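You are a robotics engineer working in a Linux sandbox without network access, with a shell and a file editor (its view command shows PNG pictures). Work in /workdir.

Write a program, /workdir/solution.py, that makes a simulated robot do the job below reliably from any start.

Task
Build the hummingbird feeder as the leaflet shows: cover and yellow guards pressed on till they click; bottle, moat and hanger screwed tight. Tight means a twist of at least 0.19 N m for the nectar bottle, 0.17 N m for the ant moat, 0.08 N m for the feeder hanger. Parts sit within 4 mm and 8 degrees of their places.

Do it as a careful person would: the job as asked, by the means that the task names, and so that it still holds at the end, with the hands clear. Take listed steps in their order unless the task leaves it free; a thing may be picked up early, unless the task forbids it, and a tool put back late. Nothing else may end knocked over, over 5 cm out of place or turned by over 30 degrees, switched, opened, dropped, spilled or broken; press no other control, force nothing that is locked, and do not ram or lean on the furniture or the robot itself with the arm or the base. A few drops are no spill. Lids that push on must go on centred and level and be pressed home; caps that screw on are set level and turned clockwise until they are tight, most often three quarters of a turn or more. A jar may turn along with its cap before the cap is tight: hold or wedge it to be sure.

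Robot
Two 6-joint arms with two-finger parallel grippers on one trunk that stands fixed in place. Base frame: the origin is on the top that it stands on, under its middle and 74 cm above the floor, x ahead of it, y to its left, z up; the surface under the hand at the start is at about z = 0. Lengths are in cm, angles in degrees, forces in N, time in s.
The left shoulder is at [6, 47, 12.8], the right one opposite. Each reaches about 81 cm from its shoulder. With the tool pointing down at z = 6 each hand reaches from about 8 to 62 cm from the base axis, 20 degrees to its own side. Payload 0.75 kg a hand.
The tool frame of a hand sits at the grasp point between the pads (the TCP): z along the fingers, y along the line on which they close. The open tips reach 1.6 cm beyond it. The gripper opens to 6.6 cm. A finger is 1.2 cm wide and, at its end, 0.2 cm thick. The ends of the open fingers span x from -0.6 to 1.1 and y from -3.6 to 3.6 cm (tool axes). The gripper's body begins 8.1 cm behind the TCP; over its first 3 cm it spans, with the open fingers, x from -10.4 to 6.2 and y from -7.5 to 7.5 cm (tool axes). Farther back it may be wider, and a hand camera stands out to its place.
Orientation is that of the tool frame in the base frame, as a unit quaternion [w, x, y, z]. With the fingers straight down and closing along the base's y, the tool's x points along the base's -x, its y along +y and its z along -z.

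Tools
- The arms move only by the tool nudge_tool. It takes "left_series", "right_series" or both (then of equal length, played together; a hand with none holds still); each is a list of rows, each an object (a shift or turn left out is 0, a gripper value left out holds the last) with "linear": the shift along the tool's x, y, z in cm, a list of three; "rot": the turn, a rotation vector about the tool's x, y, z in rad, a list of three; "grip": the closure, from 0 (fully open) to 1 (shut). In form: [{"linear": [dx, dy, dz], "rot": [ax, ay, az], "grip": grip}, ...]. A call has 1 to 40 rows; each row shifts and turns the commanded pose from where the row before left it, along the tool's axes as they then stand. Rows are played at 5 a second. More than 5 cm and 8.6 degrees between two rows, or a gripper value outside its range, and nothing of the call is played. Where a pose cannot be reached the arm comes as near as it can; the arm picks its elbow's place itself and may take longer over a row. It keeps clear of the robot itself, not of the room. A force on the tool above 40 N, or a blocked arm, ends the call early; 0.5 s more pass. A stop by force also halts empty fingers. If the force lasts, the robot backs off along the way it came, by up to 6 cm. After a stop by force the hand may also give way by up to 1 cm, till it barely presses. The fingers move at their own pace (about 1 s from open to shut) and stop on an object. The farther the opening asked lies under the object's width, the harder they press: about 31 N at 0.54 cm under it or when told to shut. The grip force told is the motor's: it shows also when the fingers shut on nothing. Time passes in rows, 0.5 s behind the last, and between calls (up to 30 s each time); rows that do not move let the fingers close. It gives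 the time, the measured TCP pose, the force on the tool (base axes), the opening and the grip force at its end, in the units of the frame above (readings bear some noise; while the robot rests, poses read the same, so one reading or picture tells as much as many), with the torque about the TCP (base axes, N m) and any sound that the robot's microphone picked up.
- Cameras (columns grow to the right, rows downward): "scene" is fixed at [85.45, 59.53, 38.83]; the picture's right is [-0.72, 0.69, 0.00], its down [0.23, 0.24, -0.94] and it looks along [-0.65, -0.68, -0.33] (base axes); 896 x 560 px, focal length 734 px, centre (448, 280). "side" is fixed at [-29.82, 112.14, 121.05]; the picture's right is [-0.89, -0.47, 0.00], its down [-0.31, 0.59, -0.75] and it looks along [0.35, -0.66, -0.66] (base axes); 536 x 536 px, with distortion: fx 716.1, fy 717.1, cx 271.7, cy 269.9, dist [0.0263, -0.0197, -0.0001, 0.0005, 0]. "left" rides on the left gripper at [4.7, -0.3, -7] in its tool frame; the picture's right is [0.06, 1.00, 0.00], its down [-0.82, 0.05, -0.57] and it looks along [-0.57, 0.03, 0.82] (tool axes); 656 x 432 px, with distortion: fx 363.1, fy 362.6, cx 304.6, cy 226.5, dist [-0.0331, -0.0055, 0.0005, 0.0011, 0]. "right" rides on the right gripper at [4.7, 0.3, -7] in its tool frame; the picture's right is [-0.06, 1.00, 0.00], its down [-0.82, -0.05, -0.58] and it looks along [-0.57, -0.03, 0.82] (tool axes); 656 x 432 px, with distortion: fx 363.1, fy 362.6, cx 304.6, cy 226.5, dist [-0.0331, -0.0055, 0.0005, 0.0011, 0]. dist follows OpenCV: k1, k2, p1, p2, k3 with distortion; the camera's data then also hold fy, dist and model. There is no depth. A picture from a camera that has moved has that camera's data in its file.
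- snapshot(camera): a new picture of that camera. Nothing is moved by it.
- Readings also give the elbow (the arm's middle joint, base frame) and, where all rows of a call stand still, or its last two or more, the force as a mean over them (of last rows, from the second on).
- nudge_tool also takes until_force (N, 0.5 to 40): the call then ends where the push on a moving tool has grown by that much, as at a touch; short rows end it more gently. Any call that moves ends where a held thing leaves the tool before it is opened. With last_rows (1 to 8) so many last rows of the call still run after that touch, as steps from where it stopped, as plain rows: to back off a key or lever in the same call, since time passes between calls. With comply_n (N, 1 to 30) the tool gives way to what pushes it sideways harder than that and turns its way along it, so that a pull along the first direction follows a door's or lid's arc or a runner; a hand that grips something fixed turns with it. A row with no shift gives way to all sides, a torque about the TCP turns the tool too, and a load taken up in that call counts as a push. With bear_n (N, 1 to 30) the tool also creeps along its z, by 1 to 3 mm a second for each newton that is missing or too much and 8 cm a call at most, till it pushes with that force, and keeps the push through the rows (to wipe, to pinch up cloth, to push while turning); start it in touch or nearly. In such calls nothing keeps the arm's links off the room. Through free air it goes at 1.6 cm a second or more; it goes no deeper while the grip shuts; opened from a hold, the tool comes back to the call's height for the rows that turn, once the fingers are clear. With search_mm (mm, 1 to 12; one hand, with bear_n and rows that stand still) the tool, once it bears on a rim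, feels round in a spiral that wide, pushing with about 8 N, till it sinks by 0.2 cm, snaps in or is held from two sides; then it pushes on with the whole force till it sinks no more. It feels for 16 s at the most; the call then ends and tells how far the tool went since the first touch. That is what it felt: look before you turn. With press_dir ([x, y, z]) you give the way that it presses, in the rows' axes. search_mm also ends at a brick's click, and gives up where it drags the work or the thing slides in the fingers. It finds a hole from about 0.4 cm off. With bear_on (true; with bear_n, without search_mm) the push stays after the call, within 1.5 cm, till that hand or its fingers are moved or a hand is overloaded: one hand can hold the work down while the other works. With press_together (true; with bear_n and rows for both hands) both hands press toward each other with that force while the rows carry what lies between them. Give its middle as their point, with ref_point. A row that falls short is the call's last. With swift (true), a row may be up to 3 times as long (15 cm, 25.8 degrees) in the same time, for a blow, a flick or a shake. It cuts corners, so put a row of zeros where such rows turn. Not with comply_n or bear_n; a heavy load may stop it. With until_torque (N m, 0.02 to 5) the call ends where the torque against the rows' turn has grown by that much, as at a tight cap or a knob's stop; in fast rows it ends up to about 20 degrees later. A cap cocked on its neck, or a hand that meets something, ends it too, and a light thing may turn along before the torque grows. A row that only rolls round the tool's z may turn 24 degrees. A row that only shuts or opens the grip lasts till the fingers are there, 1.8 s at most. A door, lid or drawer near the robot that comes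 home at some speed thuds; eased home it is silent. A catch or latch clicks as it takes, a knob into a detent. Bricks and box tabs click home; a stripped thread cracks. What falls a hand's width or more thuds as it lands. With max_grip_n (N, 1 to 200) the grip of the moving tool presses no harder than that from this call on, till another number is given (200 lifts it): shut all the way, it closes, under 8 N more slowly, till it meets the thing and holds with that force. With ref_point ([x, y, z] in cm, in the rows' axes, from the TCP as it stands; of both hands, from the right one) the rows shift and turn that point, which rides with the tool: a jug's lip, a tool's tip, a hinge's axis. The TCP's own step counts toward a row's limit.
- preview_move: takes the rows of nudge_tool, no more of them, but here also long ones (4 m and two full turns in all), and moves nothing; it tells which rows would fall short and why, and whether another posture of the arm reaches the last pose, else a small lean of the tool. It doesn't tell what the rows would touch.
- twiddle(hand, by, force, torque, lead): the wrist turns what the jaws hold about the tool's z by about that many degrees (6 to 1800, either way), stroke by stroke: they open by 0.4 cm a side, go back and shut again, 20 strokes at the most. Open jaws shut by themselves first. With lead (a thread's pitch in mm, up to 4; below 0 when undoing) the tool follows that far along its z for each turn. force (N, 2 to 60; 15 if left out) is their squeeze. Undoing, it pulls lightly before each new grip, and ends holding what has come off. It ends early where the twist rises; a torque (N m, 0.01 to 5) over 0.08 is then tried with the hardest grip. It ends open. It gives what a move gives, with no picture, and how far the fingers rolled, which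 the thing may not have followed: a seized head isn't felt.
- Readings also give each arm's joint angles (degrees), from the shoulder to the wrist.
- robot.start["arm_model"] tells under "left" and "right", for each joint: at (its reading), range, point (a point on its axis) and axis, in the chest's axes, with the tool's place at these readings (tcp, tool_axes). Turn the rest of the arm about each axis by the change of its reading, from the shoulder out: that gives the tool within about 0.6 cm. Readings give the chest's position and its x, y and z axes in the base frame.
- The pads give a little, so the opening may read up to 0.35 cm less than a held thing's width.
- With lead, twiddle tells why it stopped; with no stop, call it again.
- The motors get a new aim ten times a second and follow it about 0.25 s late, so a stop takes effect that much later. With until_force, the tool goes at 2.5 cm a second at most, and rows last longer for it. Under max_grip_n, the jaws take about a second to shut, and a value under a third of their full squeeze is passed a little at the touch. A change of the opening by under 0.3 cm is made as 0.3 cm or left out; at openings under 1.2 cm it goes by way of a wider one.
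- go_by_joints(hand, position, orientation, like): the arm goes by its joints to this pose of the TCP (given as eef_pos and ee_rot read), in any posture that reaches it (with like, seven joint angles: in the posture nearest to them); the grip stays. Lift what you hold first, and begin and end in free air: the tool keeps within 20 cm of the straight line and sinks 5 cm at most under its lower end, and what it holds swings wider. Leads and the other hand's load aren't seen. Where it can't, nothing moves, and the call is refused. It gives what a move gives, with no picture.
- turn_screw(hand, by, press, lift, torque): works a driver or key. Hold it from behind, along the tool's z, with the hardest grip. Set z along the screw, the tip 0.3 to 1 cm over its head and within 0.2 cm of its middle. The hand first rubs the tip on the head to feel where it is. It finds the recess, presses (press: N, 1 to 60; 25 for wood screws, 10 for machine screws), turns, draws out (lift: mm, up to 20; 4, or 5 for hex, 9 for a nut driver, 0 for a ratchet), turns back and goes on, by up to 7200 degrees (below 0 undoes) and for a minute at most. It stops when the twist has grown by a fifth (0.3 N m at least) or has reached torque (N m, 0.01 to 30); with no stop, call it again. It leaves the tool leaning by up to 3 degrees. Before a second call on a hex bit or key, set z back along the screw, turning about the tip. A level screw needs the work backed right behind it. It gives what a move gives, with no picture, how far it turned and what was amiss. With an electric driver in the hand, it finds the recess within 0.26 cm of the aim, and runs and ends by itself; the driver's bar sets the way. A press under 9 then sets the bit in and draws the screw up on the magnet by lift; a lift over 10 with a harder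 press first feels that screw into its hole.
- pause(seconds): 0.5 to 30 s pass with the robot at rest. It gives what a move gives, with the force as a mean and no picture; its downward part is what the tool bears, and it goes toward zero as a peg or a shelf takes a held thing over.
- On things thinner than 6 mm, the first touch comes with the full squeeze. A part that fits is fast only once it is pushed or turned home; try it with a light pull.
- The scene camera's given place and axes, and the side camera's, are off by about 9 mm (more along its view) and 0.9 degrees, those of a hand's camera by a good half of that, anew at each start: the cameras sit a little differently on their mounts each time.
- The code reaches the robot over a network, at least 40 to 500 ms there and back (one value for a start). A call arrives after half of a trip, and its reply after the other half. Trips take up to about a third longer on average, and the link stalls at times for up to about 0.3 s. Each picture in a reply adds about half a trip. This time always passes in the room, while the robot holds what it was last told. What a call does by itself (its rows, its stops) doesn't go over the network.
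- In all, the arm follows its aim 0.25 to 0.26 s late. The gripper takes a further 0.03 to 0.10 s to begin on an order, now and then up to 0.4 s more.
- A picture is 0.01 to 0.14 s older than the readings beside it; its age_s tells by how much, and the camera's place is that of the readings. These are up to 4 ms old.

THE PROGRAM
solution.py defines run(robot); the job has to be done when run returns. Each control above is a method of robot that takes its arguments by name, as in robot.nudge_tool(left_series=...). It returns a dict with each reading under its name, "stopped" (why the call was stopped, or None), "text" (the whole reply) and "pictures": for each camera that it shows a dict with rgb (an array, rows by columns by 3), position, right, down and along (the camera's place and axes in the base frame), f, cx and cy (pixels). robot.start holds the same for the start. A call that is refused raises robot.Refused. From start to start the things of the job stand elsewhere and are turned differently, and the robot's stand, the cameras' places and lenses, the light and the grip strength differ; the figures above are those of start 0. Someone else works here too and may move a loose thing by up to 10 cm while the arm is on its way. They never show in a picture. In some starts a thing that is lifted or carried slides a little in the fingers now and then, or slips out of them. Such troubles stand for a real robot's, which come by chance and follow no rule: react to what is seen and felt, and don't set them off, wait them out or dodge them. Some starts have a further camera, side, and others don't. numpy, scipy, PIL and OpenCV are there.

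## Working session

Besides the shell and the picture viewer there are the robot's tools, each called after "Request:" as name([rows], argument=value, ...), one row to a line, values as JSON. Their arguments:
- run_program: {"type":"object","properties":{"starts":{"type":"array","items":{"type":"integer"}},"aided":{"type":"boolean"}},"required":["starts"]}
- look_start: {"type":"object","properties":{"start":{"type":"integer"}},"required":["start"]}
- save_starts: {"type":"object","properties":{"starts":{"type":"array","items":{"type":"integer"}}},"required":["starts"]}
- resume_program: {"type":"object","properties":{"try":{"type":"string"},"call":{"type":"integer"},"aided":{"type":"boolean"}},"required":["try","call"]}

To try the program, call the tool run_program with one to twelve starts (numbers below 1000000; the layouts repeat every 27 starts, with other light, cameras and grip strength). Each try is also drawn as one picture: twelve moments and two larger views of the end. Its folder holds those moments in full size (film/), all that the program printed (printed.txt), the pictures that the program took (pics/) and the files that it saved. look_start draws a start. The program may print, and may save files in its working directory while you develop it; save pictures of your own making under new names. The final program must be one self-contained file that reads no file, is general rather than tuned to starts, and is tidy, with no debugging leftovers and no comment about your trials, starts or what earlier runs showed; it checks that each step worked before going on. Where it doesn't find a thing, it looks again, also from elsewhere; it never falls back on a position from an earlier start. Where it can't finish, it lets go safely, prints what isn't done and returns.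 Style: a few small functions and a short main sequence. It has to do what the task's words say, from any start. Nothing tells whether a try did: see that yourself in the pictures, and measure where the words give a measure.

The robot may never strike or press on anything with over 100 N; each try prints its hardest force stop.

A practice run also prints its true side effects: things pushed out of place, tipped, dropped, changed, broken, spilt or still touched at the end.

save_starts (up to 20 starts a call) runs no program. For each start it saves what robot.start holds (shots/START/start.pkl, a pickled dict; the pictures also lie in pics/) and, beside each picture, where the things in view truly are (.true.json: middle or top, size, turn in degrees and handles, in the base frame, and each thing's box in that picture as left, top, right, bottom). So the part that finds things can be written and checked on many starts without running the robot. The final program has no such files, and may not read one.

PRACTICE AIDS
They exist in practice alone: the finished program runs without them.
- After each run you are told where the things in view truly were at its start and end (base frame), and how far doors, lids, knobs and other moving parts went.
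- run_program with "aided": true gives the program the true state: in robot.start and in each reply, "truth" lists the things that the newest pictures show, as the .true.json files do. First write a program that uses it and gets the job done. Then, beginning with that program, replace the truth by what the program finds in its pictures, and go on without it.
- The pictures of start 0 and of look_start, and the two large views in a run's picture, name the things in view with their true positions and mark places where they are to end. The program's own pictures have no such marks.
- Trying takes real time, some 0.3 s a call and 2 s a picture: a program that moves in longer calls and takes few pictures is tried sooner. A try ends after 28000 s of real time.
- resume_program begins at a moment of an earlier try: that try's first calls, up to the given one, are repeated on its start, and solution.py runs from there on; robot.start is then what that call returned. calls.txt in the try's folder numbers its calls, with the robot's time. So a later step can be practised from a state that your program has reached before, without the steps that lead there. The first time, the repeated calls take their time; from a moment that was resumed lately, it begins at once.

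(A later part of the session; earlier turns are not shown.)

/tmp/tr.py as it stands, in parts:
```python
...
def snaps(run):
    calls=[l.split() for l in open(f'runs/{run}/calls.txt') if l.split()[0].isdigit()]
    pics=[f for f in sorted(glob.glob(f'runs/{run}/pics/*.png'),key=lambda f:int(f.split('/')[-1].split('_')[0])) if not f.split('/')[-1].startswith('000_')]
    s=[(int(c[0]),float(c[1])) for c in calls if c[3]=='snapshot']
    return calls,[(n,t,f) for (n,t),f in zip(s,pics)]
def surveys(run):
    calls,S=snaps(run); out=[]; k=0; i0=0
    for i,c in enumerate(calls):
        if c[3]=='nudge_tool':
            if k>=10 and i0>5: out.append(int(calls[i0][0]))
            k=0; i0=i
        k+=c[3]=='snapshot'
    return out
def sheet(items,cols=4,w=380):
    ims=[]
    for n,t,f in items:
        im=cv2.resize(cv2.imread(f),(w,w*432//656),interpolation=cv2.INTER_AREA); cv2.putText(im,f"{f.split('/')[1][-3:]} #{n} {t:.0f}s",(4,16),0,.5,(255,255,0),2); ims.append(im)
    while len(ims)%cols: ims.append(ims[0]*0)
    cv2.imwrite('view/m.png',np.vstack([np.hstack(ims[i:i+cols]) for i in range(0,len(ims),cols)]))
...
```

Request:
run_program(starts=[142,143,144,145,146,147,148,149,150,151,152,153])

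```text
start 142: the program ran to its end; ended at 1426 s after 903 calls; force stops 0; side effects: none; picture: runs/044_start142/film.png
truly, at the start (base frame, cm): feeder basin middle [28.4, -3.1, 1.5], turned -94.0 degrees; perch ring middle [31.8, -24.6, 0.8], turned -98.0 degrees; plastic flower middle [50.0, 35.9, 0.8], turned -42.0 degrees; plastic flower middle [29.9, 26.1, 1.5], turned -85.0 degrees; plastic flower middle [10.1, 21.2, 0.8], turned -125.0 degrees; plastic flower middle [32.9, 43.6, 0.8], turned 68.0 degrees; feeder cover middle [44.5, -14.0, 1.6], turned -90.0 degrees; bee guard middle [50.9, 26.4, 0.8], turned 138.0 degrees; bee guard middle [15.2, 29.7, 0.8], turned 127.0 degrees; bee guard middle [10.2, 2.2, 0.8], turned 85.0 degrees; bee guard middle [40.7, -4.2, 0.8], turned -73.0 degrees; nectar bottle middle [40.6, -0.9, 2.7], turned -115.0 degrees; ant moat middle [40.9, 19.7, 2.7], turned -85.0 degrees; feeder hanger middle [42.7, 29.2, 1.8], turned 22.0 degrees; bottle board middle [41.0, 18.5, 1.2], turned -85.0 degrees; flower board middle [26.7, 22.5, 0.8], turned -85.0 degrees
truly, at the end (base frame, cm): feeder basin middle [27.1, -1.8, 1.5], turned -109.0 degrees; perch ring middle [27.1, -1.9, 1.5], turned -79.0 degrees; plastic flower middle [24.2, -5.8, 4.4], turned -114.0 degrees; plastic flower middle [29.9, 2.3, 4.4], turned -125.0 degrees; plastic flower middle [23.0, 1.1, 4.4], turned -110.0 degrees; plastic flower middle [31.2, -4.6, 4.4], turned -111.0 degrees; feeder cover middle [27.1, -1.8, 4.0], turned -80.0 degrees; bee guard middle [29.9, 2.3, 5.6], turned 81.0 degrees; bee guard middle [23.0, 1.1, 5.6], turned 176.0 degrees; bee guard middle [24.2, -5.9, 5.6], turned 58.0 degrees; bee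 guard middle [31.2, -4.7, 5.6], turned -90.0 degrees; nectar bottle middle [27.1, -1.8, 10.3], turned -74.0 degrees; ant moat middle [27.1, -1.8, 17.9], turned -175.0 degrees; feeder hanger middle [27.1, -1.8, 20.9], turned -35.0 degrees; flower board middle [26.5, 22.6, 0.8], turned -84.0 degrees; bottle board middle [41.0, 18.5, 1.2], turned -85.0 degrees
The feeder is built.

start 143: the program ran to its end; ended at 1465 s after 1003 calls; force stops 0; side effects: none; picture: runs/044_start143/film.png
truly, at the start (base frame, cm): feeder basin middle [27.5, -10.0, 1.5], turned -74.0 degrees; perch ring middle [27.8, -31.0, 0.8], turned -106.0 degrees; plastic flower middle [16.8, 13.0, 0.8], turned 93.0 degrees; plastic flower middle [30.5, 19.3, 1.5], turned -90.0 degrees; plastic flower middle [11.3, 15.1, 0.8], turned -57.0 degrees; plastic flower middle [49.5, 1.5, 0.8], turned -162.0 degrees; feeder cover middle [44.5, -19.0, 1.6], turned -90.0 degrees; bee guard middle [12.9, 1.6, 0.8], turned 83.0 degrees; bee guard middle [20.6, 0.8, 0.8], turned 40.0 degrees; bee guard middle [27.6, 32.7, 0.8], turned -85.0 degrees; bee guard middle [48.9, 9.4, 0.8], turned 19.0 degrees; nectar bottle middle [38.1, 29.0, 2.7], turned 128.0 degrees; ant moat middle [41.0, 15.2, 2.7], turned -90.0 degrees; feeder hanger middle [41.2, -5.6, 1.1], turned -33.0 degrees; flower board middle [27.0, 16.0, 0.8], turned -90.0 degrees; bottle board middle [41.0, 14.0, 1.2], turned -90.0 degrees
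truly, at the end (base frame, cm): feeder basin middle [26.0, -10.1, 1.5], turned -78.0 degrees; perch ring middle [25.9, -10.1, 1.5], turned -71.0 degrees; plastic flower middle [23.9, -14.7, 4.4], turned 65.0 degrees; plastic flower middle [28.1, -5.6, 4.4], turned -113.0 degrees; plastic flower middle [21.4, -8.0, 4.4], turned -40.0 degrees; plastic flower middle [30.5, -12.2, 4.4], turned 139.0 degrees; feeder cover middle [26.0, -10.1, 4.0], turned -70.0 degrees; bee guard middle [21.4, -8.0, 5.6], turned 51.0 degrees; bee guard middle [28.1, -5.5, 5.6], turned 21.0 degrees; bee guard middle [23.9, -14.6, 5.6], turned -20.0 degrees; bee guard middle [30.5, -12.2, 5.6], turned 8.0 degrees; nectar bottle middle [26.0, -10.1, 10.3], turned 52.0 degrees; ant moat middle [26.0, -10.1, 17.9], turned -97.0 degrees; feeder hanger middle [26.0, -10.1, 20.9], turned 61.0 degrees; flower board middle [26.9, 16.1, 0.8], turned -90.0 degrees; bottle board middle [41.0, 14.0, 1.2], turned -90.0 degrees
Trouble: stopped (left hand): the held thing left the tool; the commanded pose is now the measured one.
The feeder is built.

start 144: the program ran to its end; ended at 1148 s after 902 calls; force stops 0; side effects: none; picture: runs/044_start144/film.png
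truly, at the start (base frame, cm): feeder basin middle [27.4, -1.1, 1.5], turned -90.0 degrees; perch ring middle [32.1, -26.8, 0.8], turned -99.0 degrees; plastic flower middle [18.3, 43.0, 0.8], turned 112.0 degrees; plastic flower middle [29.4, 25.0, 1.5], turned -92.0 degrees; plastic flower middle [31.7, 15.2, 1.5], turned 126.0 degrees; plastic flower middle [13.0, 11.6, 0.8], turned -165.0 degrees; feeder cover middle [44.5, -14.0, 1.6], turned -90.0 degrees; bee guard middle [7.0, 8.7, 0.8], turned -137.0 degrees; bee guard middle [12.5, 21.8, 0.8], turned 84.0 degrees; bee guard middle [38.7, -4.1, 0.8], turned 51.0 degrees; bee guard middle [24.1, 26.2, 1.5], turned -87.0 degrees; nectar bottle middle [40.9, 38.9, 2.7], turned -50.0 degrees; ant moat middle [41.5, 17.9, 2.7], turned -80.0 degrees; feeder hanger middle [27.9, 40.5, 1.1], turned -29.0 degrees; flower board middle [25.8, 21.8, 0.8], turned -92.0 degrees; bottle board middle [41.7, 16.8, 1.2], turned -80.0 degrees
truly, at the end (base frame, cm): feeder basin middle [26.6, -0.5, 1.5], turned -95.0 degrees; perch ring middle [26.6, -0.5, 1.5], turned -67.0 degrees; plastic flower middle [31.2, -2.4, 4.4], turned -29.0 degrees; plastic flower middle [28.5, 4.1, 4.4], turned -115.0 degrees; plastic flower middle [22.0, 1.4, 4.4], turned 102.0 degrees; plastic flower middle [24.7, -5.1, 4.4], turned 170.0 degrees; feeder cover middle [26.6, -0.5, 4.0], turned -67.0 degrees; bee guard middle [28.5, 4.1, 5.6], turned -118.0 degrees; bee guard middle [22.0, 1.4, 5.6], turned 76.0 degrees; bee guard middle [31.2, -2.4, 5.6], turned 51.0 degrees; bee guard middle [24.7, -5.1, 5.6], turned 143.0 degrees; nectar bottle middle [26.6, -0.5, 10.3], turned -25.0 degrees; ant moat middle [26.6, -0.5, 17.9],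 turned -102.0 degrees; feeder hanger middle [26.6, -0.5, 20.9], turned -40.0 degrees; flower board middle [25.7, 21.9, 0.8], turned -91.0 degrees; bottle board middle [41.7, 16.8, 1.2], turned -80.0 degrees
The feeder is built.

start 145: the program ran to its end; ended at 1335 s after 891 calls; force stops 0; side effects: none; picture: runs/044_start145/film.png
truly, at the start (base frame, cm): feeder basin middle [27.3, -4.1, 1.5], turned -87.0 degrees; perch ring middle [28.6, -26.1, 0.8], turned -86.0 degrees; plastic flower middle [8.3, 19.7, 0.8], turned -22.0 degrees; plastic flower middle [30.5, 23.6, 1.5], turned -87.0 degrees; plastic flower middle [27.6, 6.4, 0.8], turned 148.0 degrees; plastic flower middle [14.3, 20.8, 0.8], turned -161.0 degrees; feeder cover middle [44.5, -14.0, 1.6], turned -90.0 degrees; bee guard middle [50.9, 35.9, 0.8], turned 58.0 degrees; bee guard middle [27.5, 39.7, 0.8], turned -119.0 degrees; bee guard middle [10.5, 7.4, 0.8], turned 81.0 degrees; bee guard middle [48.1, 27.6, 0.8], turned -59.0 degrees; nectar bottle middle [48.5, 9.9, 2.7], turned -10.0 degrees; ant moat middle [41.0, 20.2, 2.7], turned -90.0 degrees; feeder hanger middle [37.9, 33.0, 1.1], turned 143.0 degrees; flower board middle [27.2, 20.1, 0.8], turned -87.0 degrees; bottle board middle [41.0, 19.0, 1.2], turned -90.0 degrees
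truly, at the end (base frame, cm): feeder basin middle [26.1, -4.3, 1.5], turned -91.0 degrees; perch ring middle [26.0, -4.4, 1.5], turned -58.0 degrees; plastic flower middle [24.7, -9.1, 4.4], turned -103.0 degrees; plastic flower middle [21.3, -3.0, 4.4], turned -91.0 degrees; plastic flower middle [30.9, -5.7, 4.4], turned 180.0 degrees; plastic flower middle [27.4, 0.5, 4.4], turned -151.0 degrees; feeder cover middle [26.1, -4.3, 4.0], turned -61.0 degrees; bee guard middle [30.9, -5.7, 5.6], turned 9.0 degrees; bee guard middle [21.3, -3.0, 5.6], turned 175.0 degrees; bee guard middle [24.7, -9.1, 5.6], turned 53.0 degrees; bee guard middle [27.5, 0.5, 5.6], turned -94.0 degrees; nectar bottle middle [26.1, -4.3, 10.3], turned 85.0 degrees; ant moat middle [26.1, -4.3, 17.9], turned -120.0 degrees; feeder hanger middle [26.1, -4.3, 20.9], turned -11.0 degrees; flower board middle [27.1, 20.1, 0.8], turned -86.0 degrees; bottle board middle [41.0, 19.0, 1.2], turned -90.0 degrees
The feeder is built.

start 146: the program ran to its end; ended at 1387 s after 893 calls; force stops 0; side effects: none; picture: runs/044_start146/film.png
truly, at the start (base frame, cm): feeder basin middle [27.5, -6.2, 1.5], turned -92.0 degrees; perch ring middle [27.4, -28.6, 0.8], turned -101.0 degrees; plastic flower middle [24.7, 32.1, 0.8], turned -173.0 degrees; plastic flower middle [30.5, 19.3, 1.5], turned -90.0 degrees; plastic flower middle [46.8, -2.2, 0.8], turned 171.0 degrees; plastic flower middle [23.9, 23.8, 1.5], turned 73.0 degrees; feeder cover middle [44.5, -19.0, 1.6], turned -90.0 degrees; bee guard middle [16.6, 8.8, 0.8], turned -176.0 degrees; bee guard middle [48.7, 17.7, 0.8], turned 144.0 degrees; bee guard middle [37.1, -4.0, 0.8], turned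 164.0 degrees; bee guard middle [34.5, 21.9, 0.8], turned 137.0 degrees; nectar bottle middle [50.5, 6.2, 4.6], turned -101.0 degrees; ant moat middle [41.0, 15.2, 2.7], turned -90.0 degrees; feeder hanger middle [43.0, 31.7, 1.1], turned -15.0 degrees; bottle board middle [41.0, 14.0, 1.2], turned -90.0 degrees; flower board middle [27.0, 16.0, 0.8], turned -90.0 degrees
truly, at the end (base frame, cm): feeder basin middle [27.0, -7.0, 1.5], turned -94.0 degrees; perch ring middle [27.1, -7.0, 1.5], turned -56.0 degrees; plastic flower middle [31.9, -8.0, 4.4], turned 2.0 degrees; plastic flower middle [22.1, -5.9, 4.4], turned -88.0 degrees; plastic flower middle [26.0, -11.9, 4.4], turned -178.0 degrees; plastic flower middle [28.1, -2.1, 4.4], turned 63.0 degrees; feeder cover middle [27.0, -7.0, 4.0], turned -57.0 degrees; bee guard middle [22.2, -5.9, 5.6], turned 169.0 degrees; bee guard middle [26.0, -11.9, 5.6], turned 121.0 degrees; bee guard middle [31.9, -8.0, 5.6], turned 166.0 degrees; bee guard middle [28.1, -2.1, 5.6], turned 161.0 degrees; nectar bottle middle [27.0, -7.0, 10.3], turned -166.0 degrees; ant moat middle [27.0, -7.0, 17.9], turned -88.0 degrees; feeder hanger middle [27.0, -7.0, 20.9], turned -80.0 degrees; flower board middle [26.9, 16.1, 0.8], turned -90.0 degrees; bottle board middle [41.0, 14.0, 1.2], turned -90.0 degrees
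The feeder is built.

start 147: the program ran to its end; ended at 1270 s after 941 calls; force stops 0; side effects: none; picture: runs/044_start147/film.png
truly, at the start (base frame, cm): feeder basin middle [28.5, -6.1, 1.5], turned -85.0 degrees; perch ring middle [30.9, -26.8, 0.8], turned -91.0 degrees; plastic flower middle [21.9, 40.7, 0.8], turned 46.0 degrees; plastic flower middle [30.5, 24.3, 1.5], turned -90.0 degrees; plastic flower middle [31.2, 5.1, 0.8], turned 176.0 degrees; plastic flower middle [43.0, 36.5, 0.8], turned 29.0 degrees; feeder cover middle [44.5, -14.0, 1.6], turned -90.0 degrees; bee guard middle [24.8, 5.4, 0.8], turned 42.0 degrees; bee guard middle [39.3, 2.2, 0.8], turned -135.0 degrees; bee guard middle [47.3, 7.9, 0.8], turned -78.0 degrees; bee guard middle [48.7, 28.5, 0.8], turned 160.0 degrees; nectar bottle middle [10.1, 9.7, 2.7], turned -7.0 degrees; ant moat middle [40.5, 19.0, 2.7], turned -92.0 degrees; feeder hanger middle [49.5, 21.2, 1.1], turned -48.0 degrees; bottle board middle [40.5, 17.8, 1.2], turned -92.0 degrees; flower board middle [27.0, 21.0, 0.8], turned -90.0 degrees
truly, at the end (base frame, cm): feeder basin middle [29.0, -5.1, 1.5], turned -86.0 degrees; perch ring middle [28.9, -5.2, 1.5], turned -63.0 degrees; plastic flower middle [27.4, -9.9, 4.4], turned 141.0 degrees; plastic flower middle [30.4, -0.4, 4.4], turned -107.0 degrees; plastic flower middle [24.2, -3.7, 4.4], turned -152.0 degrees; plastic flower middle [33.7, -6.7, 4.4], turned 175.0 degrees; feeder cover middle [29.0, -5.1, 4.0], turned -63.0 degrees; bee guard middle [24.2, -3.6, 5.6], turned 26.0 degrees; bee guard middle [27.5, -9.9, 5.6], turned -135.0 degrees; bee guard middle [33.7, -6.7, 5.6], turned -95.0 degrees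; bee guard middle [30.5, -0.4, 5.6], turned 128.0 degrees; nectar bottle middle [29.0, -5.1, 10.3], turned 139.0 degrees; ant moat middle [29.0, -5.1, 17.9], turned -112.0 degrees; feeder hanger middle [29.0, -5.1, 20.9], turned -30.0 degrees; flower board middle [26.9, 21.0, 0.8], turned -90.0 degrees; bottle board middle [40.5, 17.8, 1.2], turned -92.0 degrees
The feeder is built.

start 148: the program ran to its end; ended at 1667 s after 1022 calls; force stops 0; side effects: none; picture: runs/044_start148/film.png
truly, at the start (base frame, cm): feeder basin middle [28.3, -4.7, 1.5], turned -89.0 degrees; perch ring middle [30.7, -26.1, 0.8], turned -103.0 degrees; plastic flower middle [28.0, 29.8, 1.5], turned -112.0 degrees; plastic flower middle [30.5, 24.3, 1.5], turned -90.0 degrees; plastic flower middle [37.6, 38.7, 0.8], turned 125.0 degrees; plastic flower middle [39.5, -3.2, 0.8], turned 124.0 degrees; feeder cover middle [44.5, -14.0, 1.6], turned -90.0 degrees; bee guard middle [21.5, 28.2, 1.5], turned -38.0 degrees; bee guard middle [26.4, 15.6, 1.5], turned -159.0 degrees; bee guard middle [16.8, 14.2, 0.8], turned 153.0 degrees; bee guard middle [24.9, 41.0, 0.8], turned 70.0 degrees; nectar bottle middle [12.8, -3.9, 2.7], turned 112.0 degrees; ant moat middle [41.0, 20.2, 2.7], turned -90.0 degrees; feeder hanger middle [50.2, 25.0, 1.1], turned 176.0 degrees; bottle board middle [41.0, 19.0, 1.2], turned -90.0 degrees; flower board middle [27.0, 21.0, 0.8], turned -90.0 degrees
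truly, at the end (base frame, cm): feeder basin middle [27.0, -4.2, 1.5], turned -92.0 degrees; perch ring middle [26.9, -4.3, 1.5], turned -70.0 degrees; plastic flower middle [31.5, -6.3, 4.4], turned 67.0 degrees; plastic flower middle [22.5, -2.1, 4.4], turned -100.0 degrees; plastic flower middle [29.2, 0.3, 4.4], turned 79.0 degrees; plastic flower middle [24.8, -8.8, 4.4], turned 136.0 degrees; feeder cover middle [27.0, -4.2, 4.0], turned -71.0 degrees; bee guard middle [31.5, -6.4, 5.6], turned 171.0 degrees; bee guard middle [29.1, 0.3, 5.6], turned -170.0 degrees; bee guard middle [22.5, -2.1, 5.6], turned 143.0 degrees; bee guard middle [24.8, -8.7, 5.6], turned -117.0 degrees; nectar bottle middle [27.0, -4.2, 10.3], turned 157.0 degrees; ant moat middle [27.0, -4.2, 17.9], turned -111.0 degrees; feeder hanger middle [27.0, -4.2, 20.9], turned 17.0 degrees; flower board middle [26.8, 21.1, 0.8], turned -89.0 degrees; bottle board middle [41.0, 19.0, 1.2], turned -90.0 degrees
Trouble: the perch ring does not meet its seat.
The feeder is built.

start 149: the program ran to its end; ended at 1396 s after 1026 calls; force stops 0; side effects: none; picture: runs/044_start149/film.png
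truly, at the start (base frame, cm): feeder basin middle [29.5, -13.5, 1.5], turned -90.0 degrees; perch ring middle [27.7, -36.0, 0.8], turned -118.0 degrees; plastic flower middle [7.8, 4.5, 0.8], turned 164.0 degrees; plastic flower middle [30.5, 14.3, 1.5], turned -90.0 degrees; plastic flower middle [49.2, 5.6, 0.8], turned 35.0 degrees; plastic flower middle [13.8, -16.8, 0.8], turned -123.0 degrees; feeder cover middle [44.5, -24.0, 1.6], turned -90.0 degrees; bee guard middle [49.0, 17.9, 0.8], turned -83.0 degrees; bee guard middle [44.1, 25.6, 0.8], turned 138.0 degrees; bee guard middle [16.4, 19.8, 0.8], turned 120.0 degrees; bee guard middle [19.0, -2.2, 0.8], turned -61.0 degrees; nectar bottle middle [30.8, 35.2, 2.7], turned -142.0 degrees; ant moat middle [40.2, 10.5, 2.7], turned -89.0 degrees; feeder hanger middle [40.9, -9.5, 1.1], turned 54.0 degrees; flower board middle [27.0, 11.0, 0.8], turned -90.0 degrees; bottle board middle [40.2, 9.3, 1.2], turned -89.0 degrees
truly, at the end (base frame, cm): feeder basin middle [28.8, -13.7, 1.5], turned -92.0 degrees; perch ring middle [28.8, -13.6, 1.5], turned -73.0 degrees; plastic flower middle [24.4, -11.3, 4.4], turned 149.0 degrees; plastic flower middle [31.2, -9.3, 4.4], turned -105.0 degrees; plastic flower middle [33.2, -16.0, 4.4], turned 73.0 degrees; plastic flower middle [26.5, -18.1, 4.4], turned -149.0 degrees; feeder cover middle [28.8, -13.7, 4.0], turned -73.0 degrees; bee guard middle [31.2, -9.3, 5.6], turned -117.0 degrees; bee guard middle [33.2, -16.0, 5.6], turned -157.0 degrees; bee guard middle [24.4, -11.3, 5.6], turned 27.0 degrees; bee guard middle [26.5, -18.1, 5.6], turned -28.0 degrees; nectar bottle middle [28.8, -13.7, 10.3], turned 101.0 degrees; ant moat middle [28.8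, -13.7, 17.9], turned -96.0 degrees; feeder hanger middle [28.8, -13.7, 20.9], turned 54.0 degrees; flower board middle [26.9, 11.1, 0.8], turned -90.0 degrees
Trouble: the cover is not where it was.
The feeder is built.

start 150: the program ran to its end; ended at 1393 s after 1030 calls; force stops 0; side effects: none; picture: runs/044_start150/film.png
truly, at the start (base frame, cm): feeder basin middle [28.4, -4.8, 1.5], turned -78.0 degrees; perch ring middle [29.6, -25.5, 0.8], turned -95.0 degrees; plastic flower middle [23.2, 28.9, 1.5], turned -112.0 degrees; plastic flower middle [30.5, 24.3, 1.5], turned -90.0 degrees; plastic flower middle [50.2, 8.0, 0.8], turned -36.0 degrees; plastic flower middle [14.6, 7.5, 0.8], turned -16.0 degrees; feeder cover middle [44.5, -14.0, 1.6], turned -90.0 degrees; bee guard middle [3.9, 6.5, 0.8], turned 17.0 degrees; bee guard middle [52.5, 34.8, 0.8], turned -18.0 degrees; bee guard middle [29.4, 9.8, 1.5], turned 39.0 degrees; bee guard middle [19.7, 35.5, 0.8], turned 134.0 degrees; nectar bottle middle [39.4, 12.4, 7.4], turned -92.0 degrees; ant moat middle [39.6, 21.1, 2.7], turned -92.0 degrees; feeder hanger middle [17.9, 40.8, 1.1], turned 175.0 degrees; bottle board middle [39.6, 19.9, 1.2], turned -92.0 degrees; flower board middle [27.0, 21.0, 0.8], turned -90.0 degrees
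truly, at the end (base frame, cm): feeder basin middle [27.2, -4.5, 1.5], turned -79.0 degrees; perch ring middle [27.2, -4.5, 1.5], turned -69.0 degrees; plastic flower middle [22.6, -2.4, 4.4], turned -143.0 degrees; plastic flower middle [29.4, 0.0, 4.4], turned -116.0 degrees; plastic flower middle [31.7, -6.6, 4.4], turned 5.0 degrees; plastic flower middle [25.1, -9.0, 4.4], turned -39.0 degrees; feeder cover middle [27.2, -4.5, 4.0], turned -70.0 degrees; bee guard middle [25.1, -9.0, 5.6], turned -1.0 degrees; bee guard middle [29.3, 0.0, 5.6], turned -77.0 degrees; bee guard middle [22.7, -2.4, 5.6], turned 35.0 degrees; bee guard middle [31.7, -6.6, 5.6], turned -31.0 degrees; nectar bottle middle [27.2, -4.5, 10.3], turned -115.0 degrees; ant moat middle [27.2, -4.5, 17.9], turned -178.0 degrees; feeder hanger middle [27.2, -4.5, 20.9], turned -51.0 degrees; flower board middle [26.9, 21.2, 0.8], turned -90.0 degrees; bottle board middle [39.5, 20.0, 1.2], turned -92.0 degrees
Trouble: the hanger cannot be brought to its place.
The feeder is built.

start 151: the program ran to its end; ended at 1669 s after 1002 calls; force stops 0; side effects: none; picture: runs/044_start151/film.png
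truly, at the start (base frame, cm): feeder basin middle [28.9, -3.9, 1.5], turned -90.0 degrees; perch ring middle [30.2, -26.6, 0.8], turned -96.0 degrees; plastic flower middle [19.4, 41.5, 0.8], turned 134.0 degrees; plastic flower middle [30.6, 23.8, 1.5], turned -98.0 degrees; plastic flower middle [25.6, 40.0, 0.8], turned 21.0 degrees; plastic flower middle [9.4, -4.1, 0.8], turned -76.0 degrees; feeder cover middle [44.5, -14.0, 1.6], turned -90.0 degrees; bee guard middle [50.7, 28.4, 0.8], turned 77.0 degrees; bee guard middle [18.6, -7.2, 0.8], turned -152.0 degrees; bee guard middle [2.9, 10.6, 0.8], turned 142.0 degrees; bee guard middle [50.2, 22.4, 0.8], turned -4.0 degrees; nectar bottle middle [52.2, 4.9, 2.7], turned -42.0 degrees; ant moat middle [41.0, 20.2, 2.7], turned -90.0 degrees; feeder hanger middle [45.0, 36.6, 1.1], turned -145.0 degrees; flower board middle [26.7, 21.0, 0.8], turned -98.0 degrees; bottle board middle [41.0, 19.0, 1.2], turned -90.0 degrees
truly, at the end (base frame, cm): feeder basin middle [28.1, -3.4, 1.5], turned -96.0 degrees; perch ring middle [28.1, -3.4, 1.5], turned -67.0 degrees; plastic flower middle [32.7, -5.3, 4.4], turned -23.0 degrees; plastic flower middle [30.1, 1.2, 4.4], turned -128.0 degrees; plastic flower middle [26.1, -7.9, 4.4], turned 82.0 degrees; plastic flower middle [23.5, -1.4, 4.4], turned -64.0 degrees; feeder cover middle [28.1, -3.4, 4.0], turned -69.0 degrees; bee guard middle [32.7, -5.3, 5.6], turned 43.0 degrees; bee guard middle [23.5, -1.4, 5.6], turned -154.0 degrees; bee guard middle [26.1, -7.9, 5.6], turned 161.0 degrees; bee guard middle [30.1, 1.2, 5.6], turned -44.0 degrees; nectar bottle middle [28.1, -3.4, 10.3], turned -115.0 degrees; ant moat middle [28.1, -3.4, 17.9],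 turned -115.0 degrees; feeder hanger middle [28.1, -3.4, 20.9], turned 38.0 degrees; flower board middle [26.6, 21.1, 0.8], turned -97.0 degrees; bottle board middle [41.0, 19.0, 1.2], turned -90.0 degrees
Trouble: stopped (left hand): the held thing left the tool; the commanded pose is now the measured one.
The feeder is built.

start 152: the program ran to its end; ended at 1385 s after 938 calls; force stops 0; side effects: none; picture: runs/044_start152/film.png
truly, at the start (base frame, cm): feeder basin middle [22.1, -10.4, 1.5], turned -91.0 degrees; perch ring middle [24.4, -31.4, 0.8], turned -102.0 degrees; plastic flower middle [22.0, 0.7, 0.8], turned -47.0 degrees; plastic flower middle [25.3, 18.5, 1.5], turned -87.0 degrees; plastic flower middle [27.3, 36.5, 0.8], turned 173.0 degrees; plastic flower middle [38.4, -2.6, 0.8], turned -84.0 degrees; feeder cover middle [39.5, -19.0, 1.6], turned -90.0 degrees; bee guard middle [38.2, 33.3, 0.8], turned 117.0 degrees; bee guard middle [6.7, 4.4, 0.8], turned 38.0 degrees; bee guard middle [49.8, 20.2, 0.8], turned -91.0 degrees; bee guard middle [20.4, 31.4, 0.8], turned -89.0 degrees; nectar bottle middle [45.4, 5.3, 2.7], turned -12.0 degrees; ant moat middle [35.2, 16.0, 2.7], turned -92.0 degrees; feeder hanger middle [34.3, -8.2, 1.1], turned 124.0 degrees; bottle board middle [35.2, 14.8, 1.2], turned -92.0 degrees; flower board middle [21.9, 15.1, 0.8], turned -87.0 degrees
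truly, at the end (base frame, cm): feeder basin middle [21.5, -10.5, 1.5], turned -91.0 degrees; perch ring middle [21.5, -10.5, 1.5], turned -59.0 degrees; plastic flower middle [22.7, -5.7, 4.4], turned -60.0 degrees; plastic flower middle [16.7, -9.3, 4.4], turned -90.0 degrees; plastic flower middle [26.3, -11.8, 4.4], turned -2.0 degrees; plastic flower middle [20.3, -15.4, 4.4], turned -75.0 degrees; feeder cover middle [21.5, -10.5, 4.0], turned -59.0 degrees; bee guard middle [20.2, -15.4, 5.6], turned -83.0 degrees; bee guard middle [16.6, -9.3, 5.6], turned 36.0 degrees; bee guard middle [22.7, -5.7, 5.6], turned -136.0 degrees; bee guard middle [26.3, -11.8, 5.6], turned 97.0 degrees; nectar bottle middle [21.5, -10.5, 10.3], turned -3.0 degrees; ant moat middle [21.5, -10.5, 17.9], turned 166.0 degrees; feeder hanger middle [21.5, -10.5, 20.9], turned -113.0 degrees; flower board middle [21.9, 15.2, 0.8], turned -87.0 degrees; bottle board middle [35.2, 14.8, 1.2], turned -92.0 degrees
The feeder is built.

start 153: the program ran to its end; ended at 1187 s after 903 calls; force stops 0; side effects: none; picture: runs/044_start153/film.png
truly, at the start (base frame, cm): feeder basin middle [18.6, -8.0, 1.5], turned -95.0 degrees; perch ring middle [18.8, -29.0, 0.8], turned -123.0 degrees; plastic flower middle [6.7, 32.4, 0.8], turned 107.0 degrees; plastic flower middle [20.5, 19.3, 1.5], turned -90.0 degrees; plastic flower middle [18.8, 39.2, 0.8], turned -149.0 degrees; plastic flower middle [31.8, -2.0, 0.8], turned 64.0 degrees; feeder cover middle [34.5, -19.0, 1.6], turned -90.0 degrees; bee guard middle [25.4, 32.9, 0.8], turned -20.0 degrees; bee guard middle [7.4, 5.4, 0.8], turned 151.0 degrees; bee guard middle [18.0, 7.9, 1.5],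 turned 144.0 degrees; bee guard middle [43.6, 27.7, 0.8], turned -79.0 degrees; nectar bottle middle [38.5, 7.9, 2.7], turned 89.0 degrees; ant moat middle [31.0, 15.2, 2.7], turned -90.0 degrees; feeder hanger middle [39.8, -5.9, 1.1], turned -24.0 degrees; bottle board middle [31.0, 14.0, 1.2], turned -90.0 degrees; bird feeder leaflet middle [54.5, 0.8, 13.3], turned -91.0 degrees
truly, at the end (base frame, cm): feeder basin middle [18.0, -8.5, 1.5], turned -95.0 degrees; perch ring middle [18.0, -8.5, 1.5], turned -88.0 degrees; plastic flower middle [14.6, -12.2, 4.4], turned -88.0 degrees; plastic flower middle [21.6, -11.9, 4.4], turned -149.0 degrees; plastic flower middle [14.4, -5.2, 4.4], turned -103.0 degrees; plastic flower middle [21.4, -4.9, 4.4], turned 80.0 degrees; feeder cover middle [18.0, -8.5, 4.0], turned -88.0 degrees; bee guard middle [21.6, -11.9, 5.6], turned -164.0 degrees; bee guard middle [14.3, -5.1, 5.6], turned 143.0 degrees; bee guard middle [14.6, -12.2, 5.6], turned 162.0 degrees; bee guard middle [21.4, -4.9, 5.6], turned -118.0 degrees; nectar bottle middle [18.0, -8.5, 10.3], turned 119.0 degrees; ant moat middle [18.0, -8.5, 17.9], turned -123.0 degrees; feeder hanger middle [18.0, -8.5, 20.9], turned 95.0 degrees; flower board middle [17.0, 16.0, 0.8], turned -90.0 degrees; bottle board middle [31.0, 14.0, 1.2], turned -90.0 degrees
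The feeder is built.
```

```bash
cd /workdir; cmp solution.py runs/044_start153/solution.py && cmp solution.py runs/041_start130/solution.py && echo "solution.py is the file of batches 041 and 044"; sed -n 1,18p solution.py; grep -nE "open\(['\"]|pickle|imwrite|imread|truth|# DEV|sys\.path|start [0-9]|TODO" solution.py | head; python3 - <<'E'
import sys; sys.path.insert(0,'/tmp')
from tr import *
items=[]
for s in (143,151,148,149,150):
    run=f'044_start{s}'; sv=surveys(run); print(run,sv); _,S=snaps(run)
    L=[x for x in S if x[0]<=sv[-1]+3][-5:]
    items+=L
sheet(items,5,300)
E
```

```text
solution.py is the file of batches 041 and 044
"""Builds the hummingbird feeder.

The hand cameras look over the table, and the arms are calibrated on its grain. Each part is then found by fitting
its shape to the outlines of its colour, taken, eased onto its seat, pressed till it clicks or screwed till it is
tight, and looked at again. After any trouble the hands are cleared and the whole table is looked over anew.
"""
import re
from contextlib import suppress
from functools import cached_property, lru_cache

import cv2
import numpy as np
from scipy.optimize import least_squares
from scipy.spatial import cKDTree
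from scipy.spatial.distance import cdist
from scipy.spatial.transform import Rotation

cv2.setNumThreads(1)
044_start143 [652]
044_start151 [239]
044_start148 [141]
044_start149 [142]
044_start150 [804]
```

View /workdir/view/m.png

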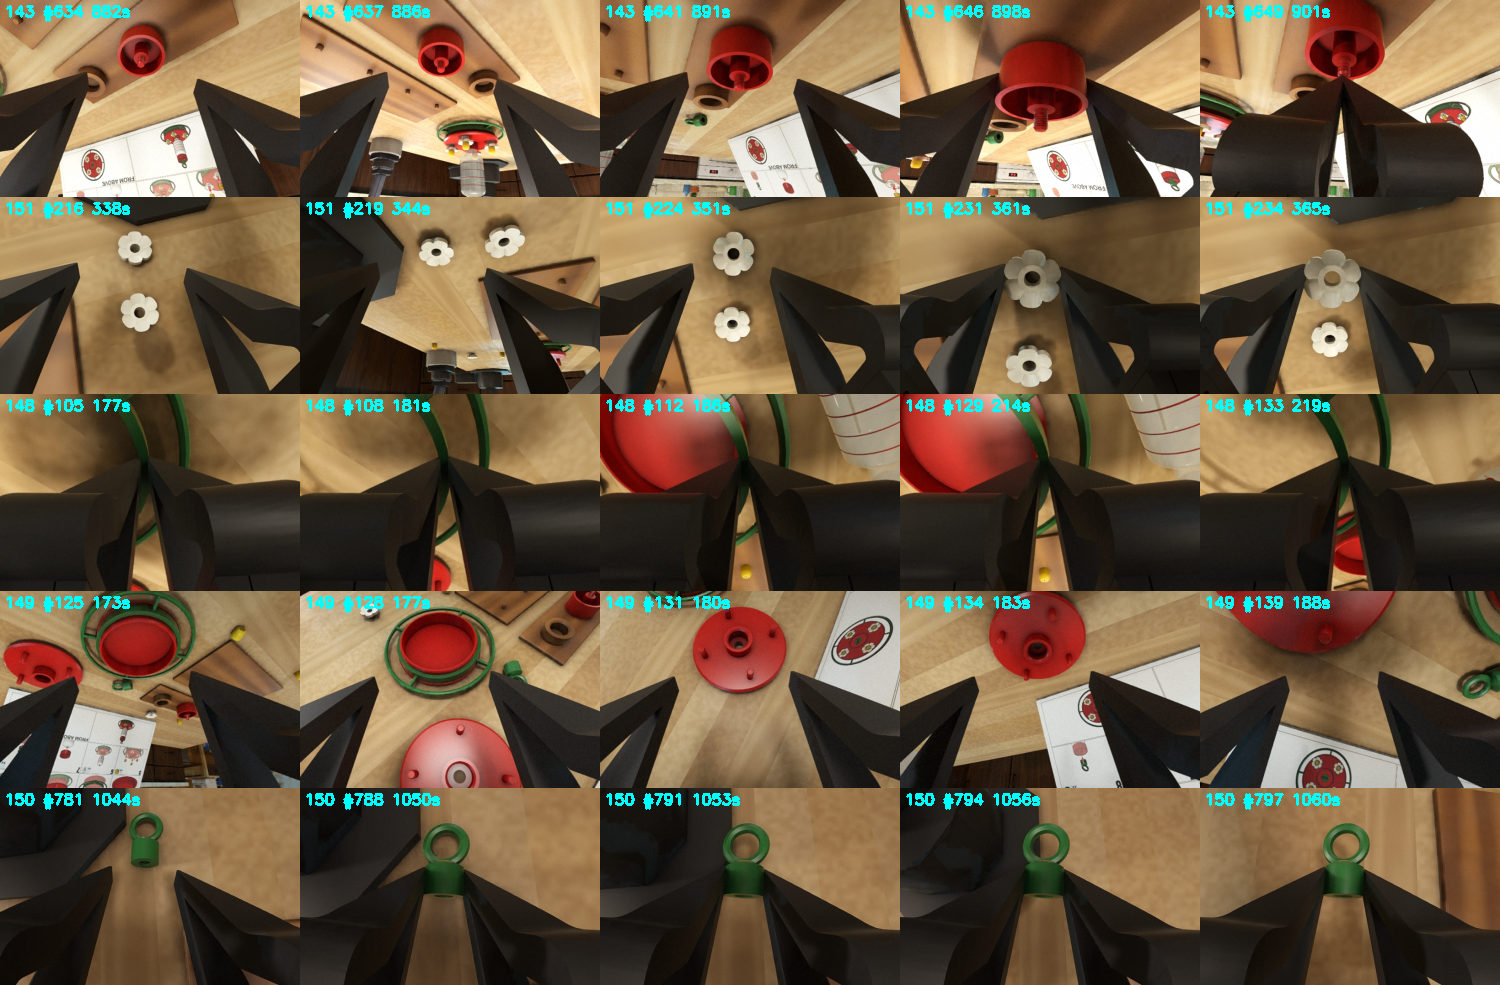

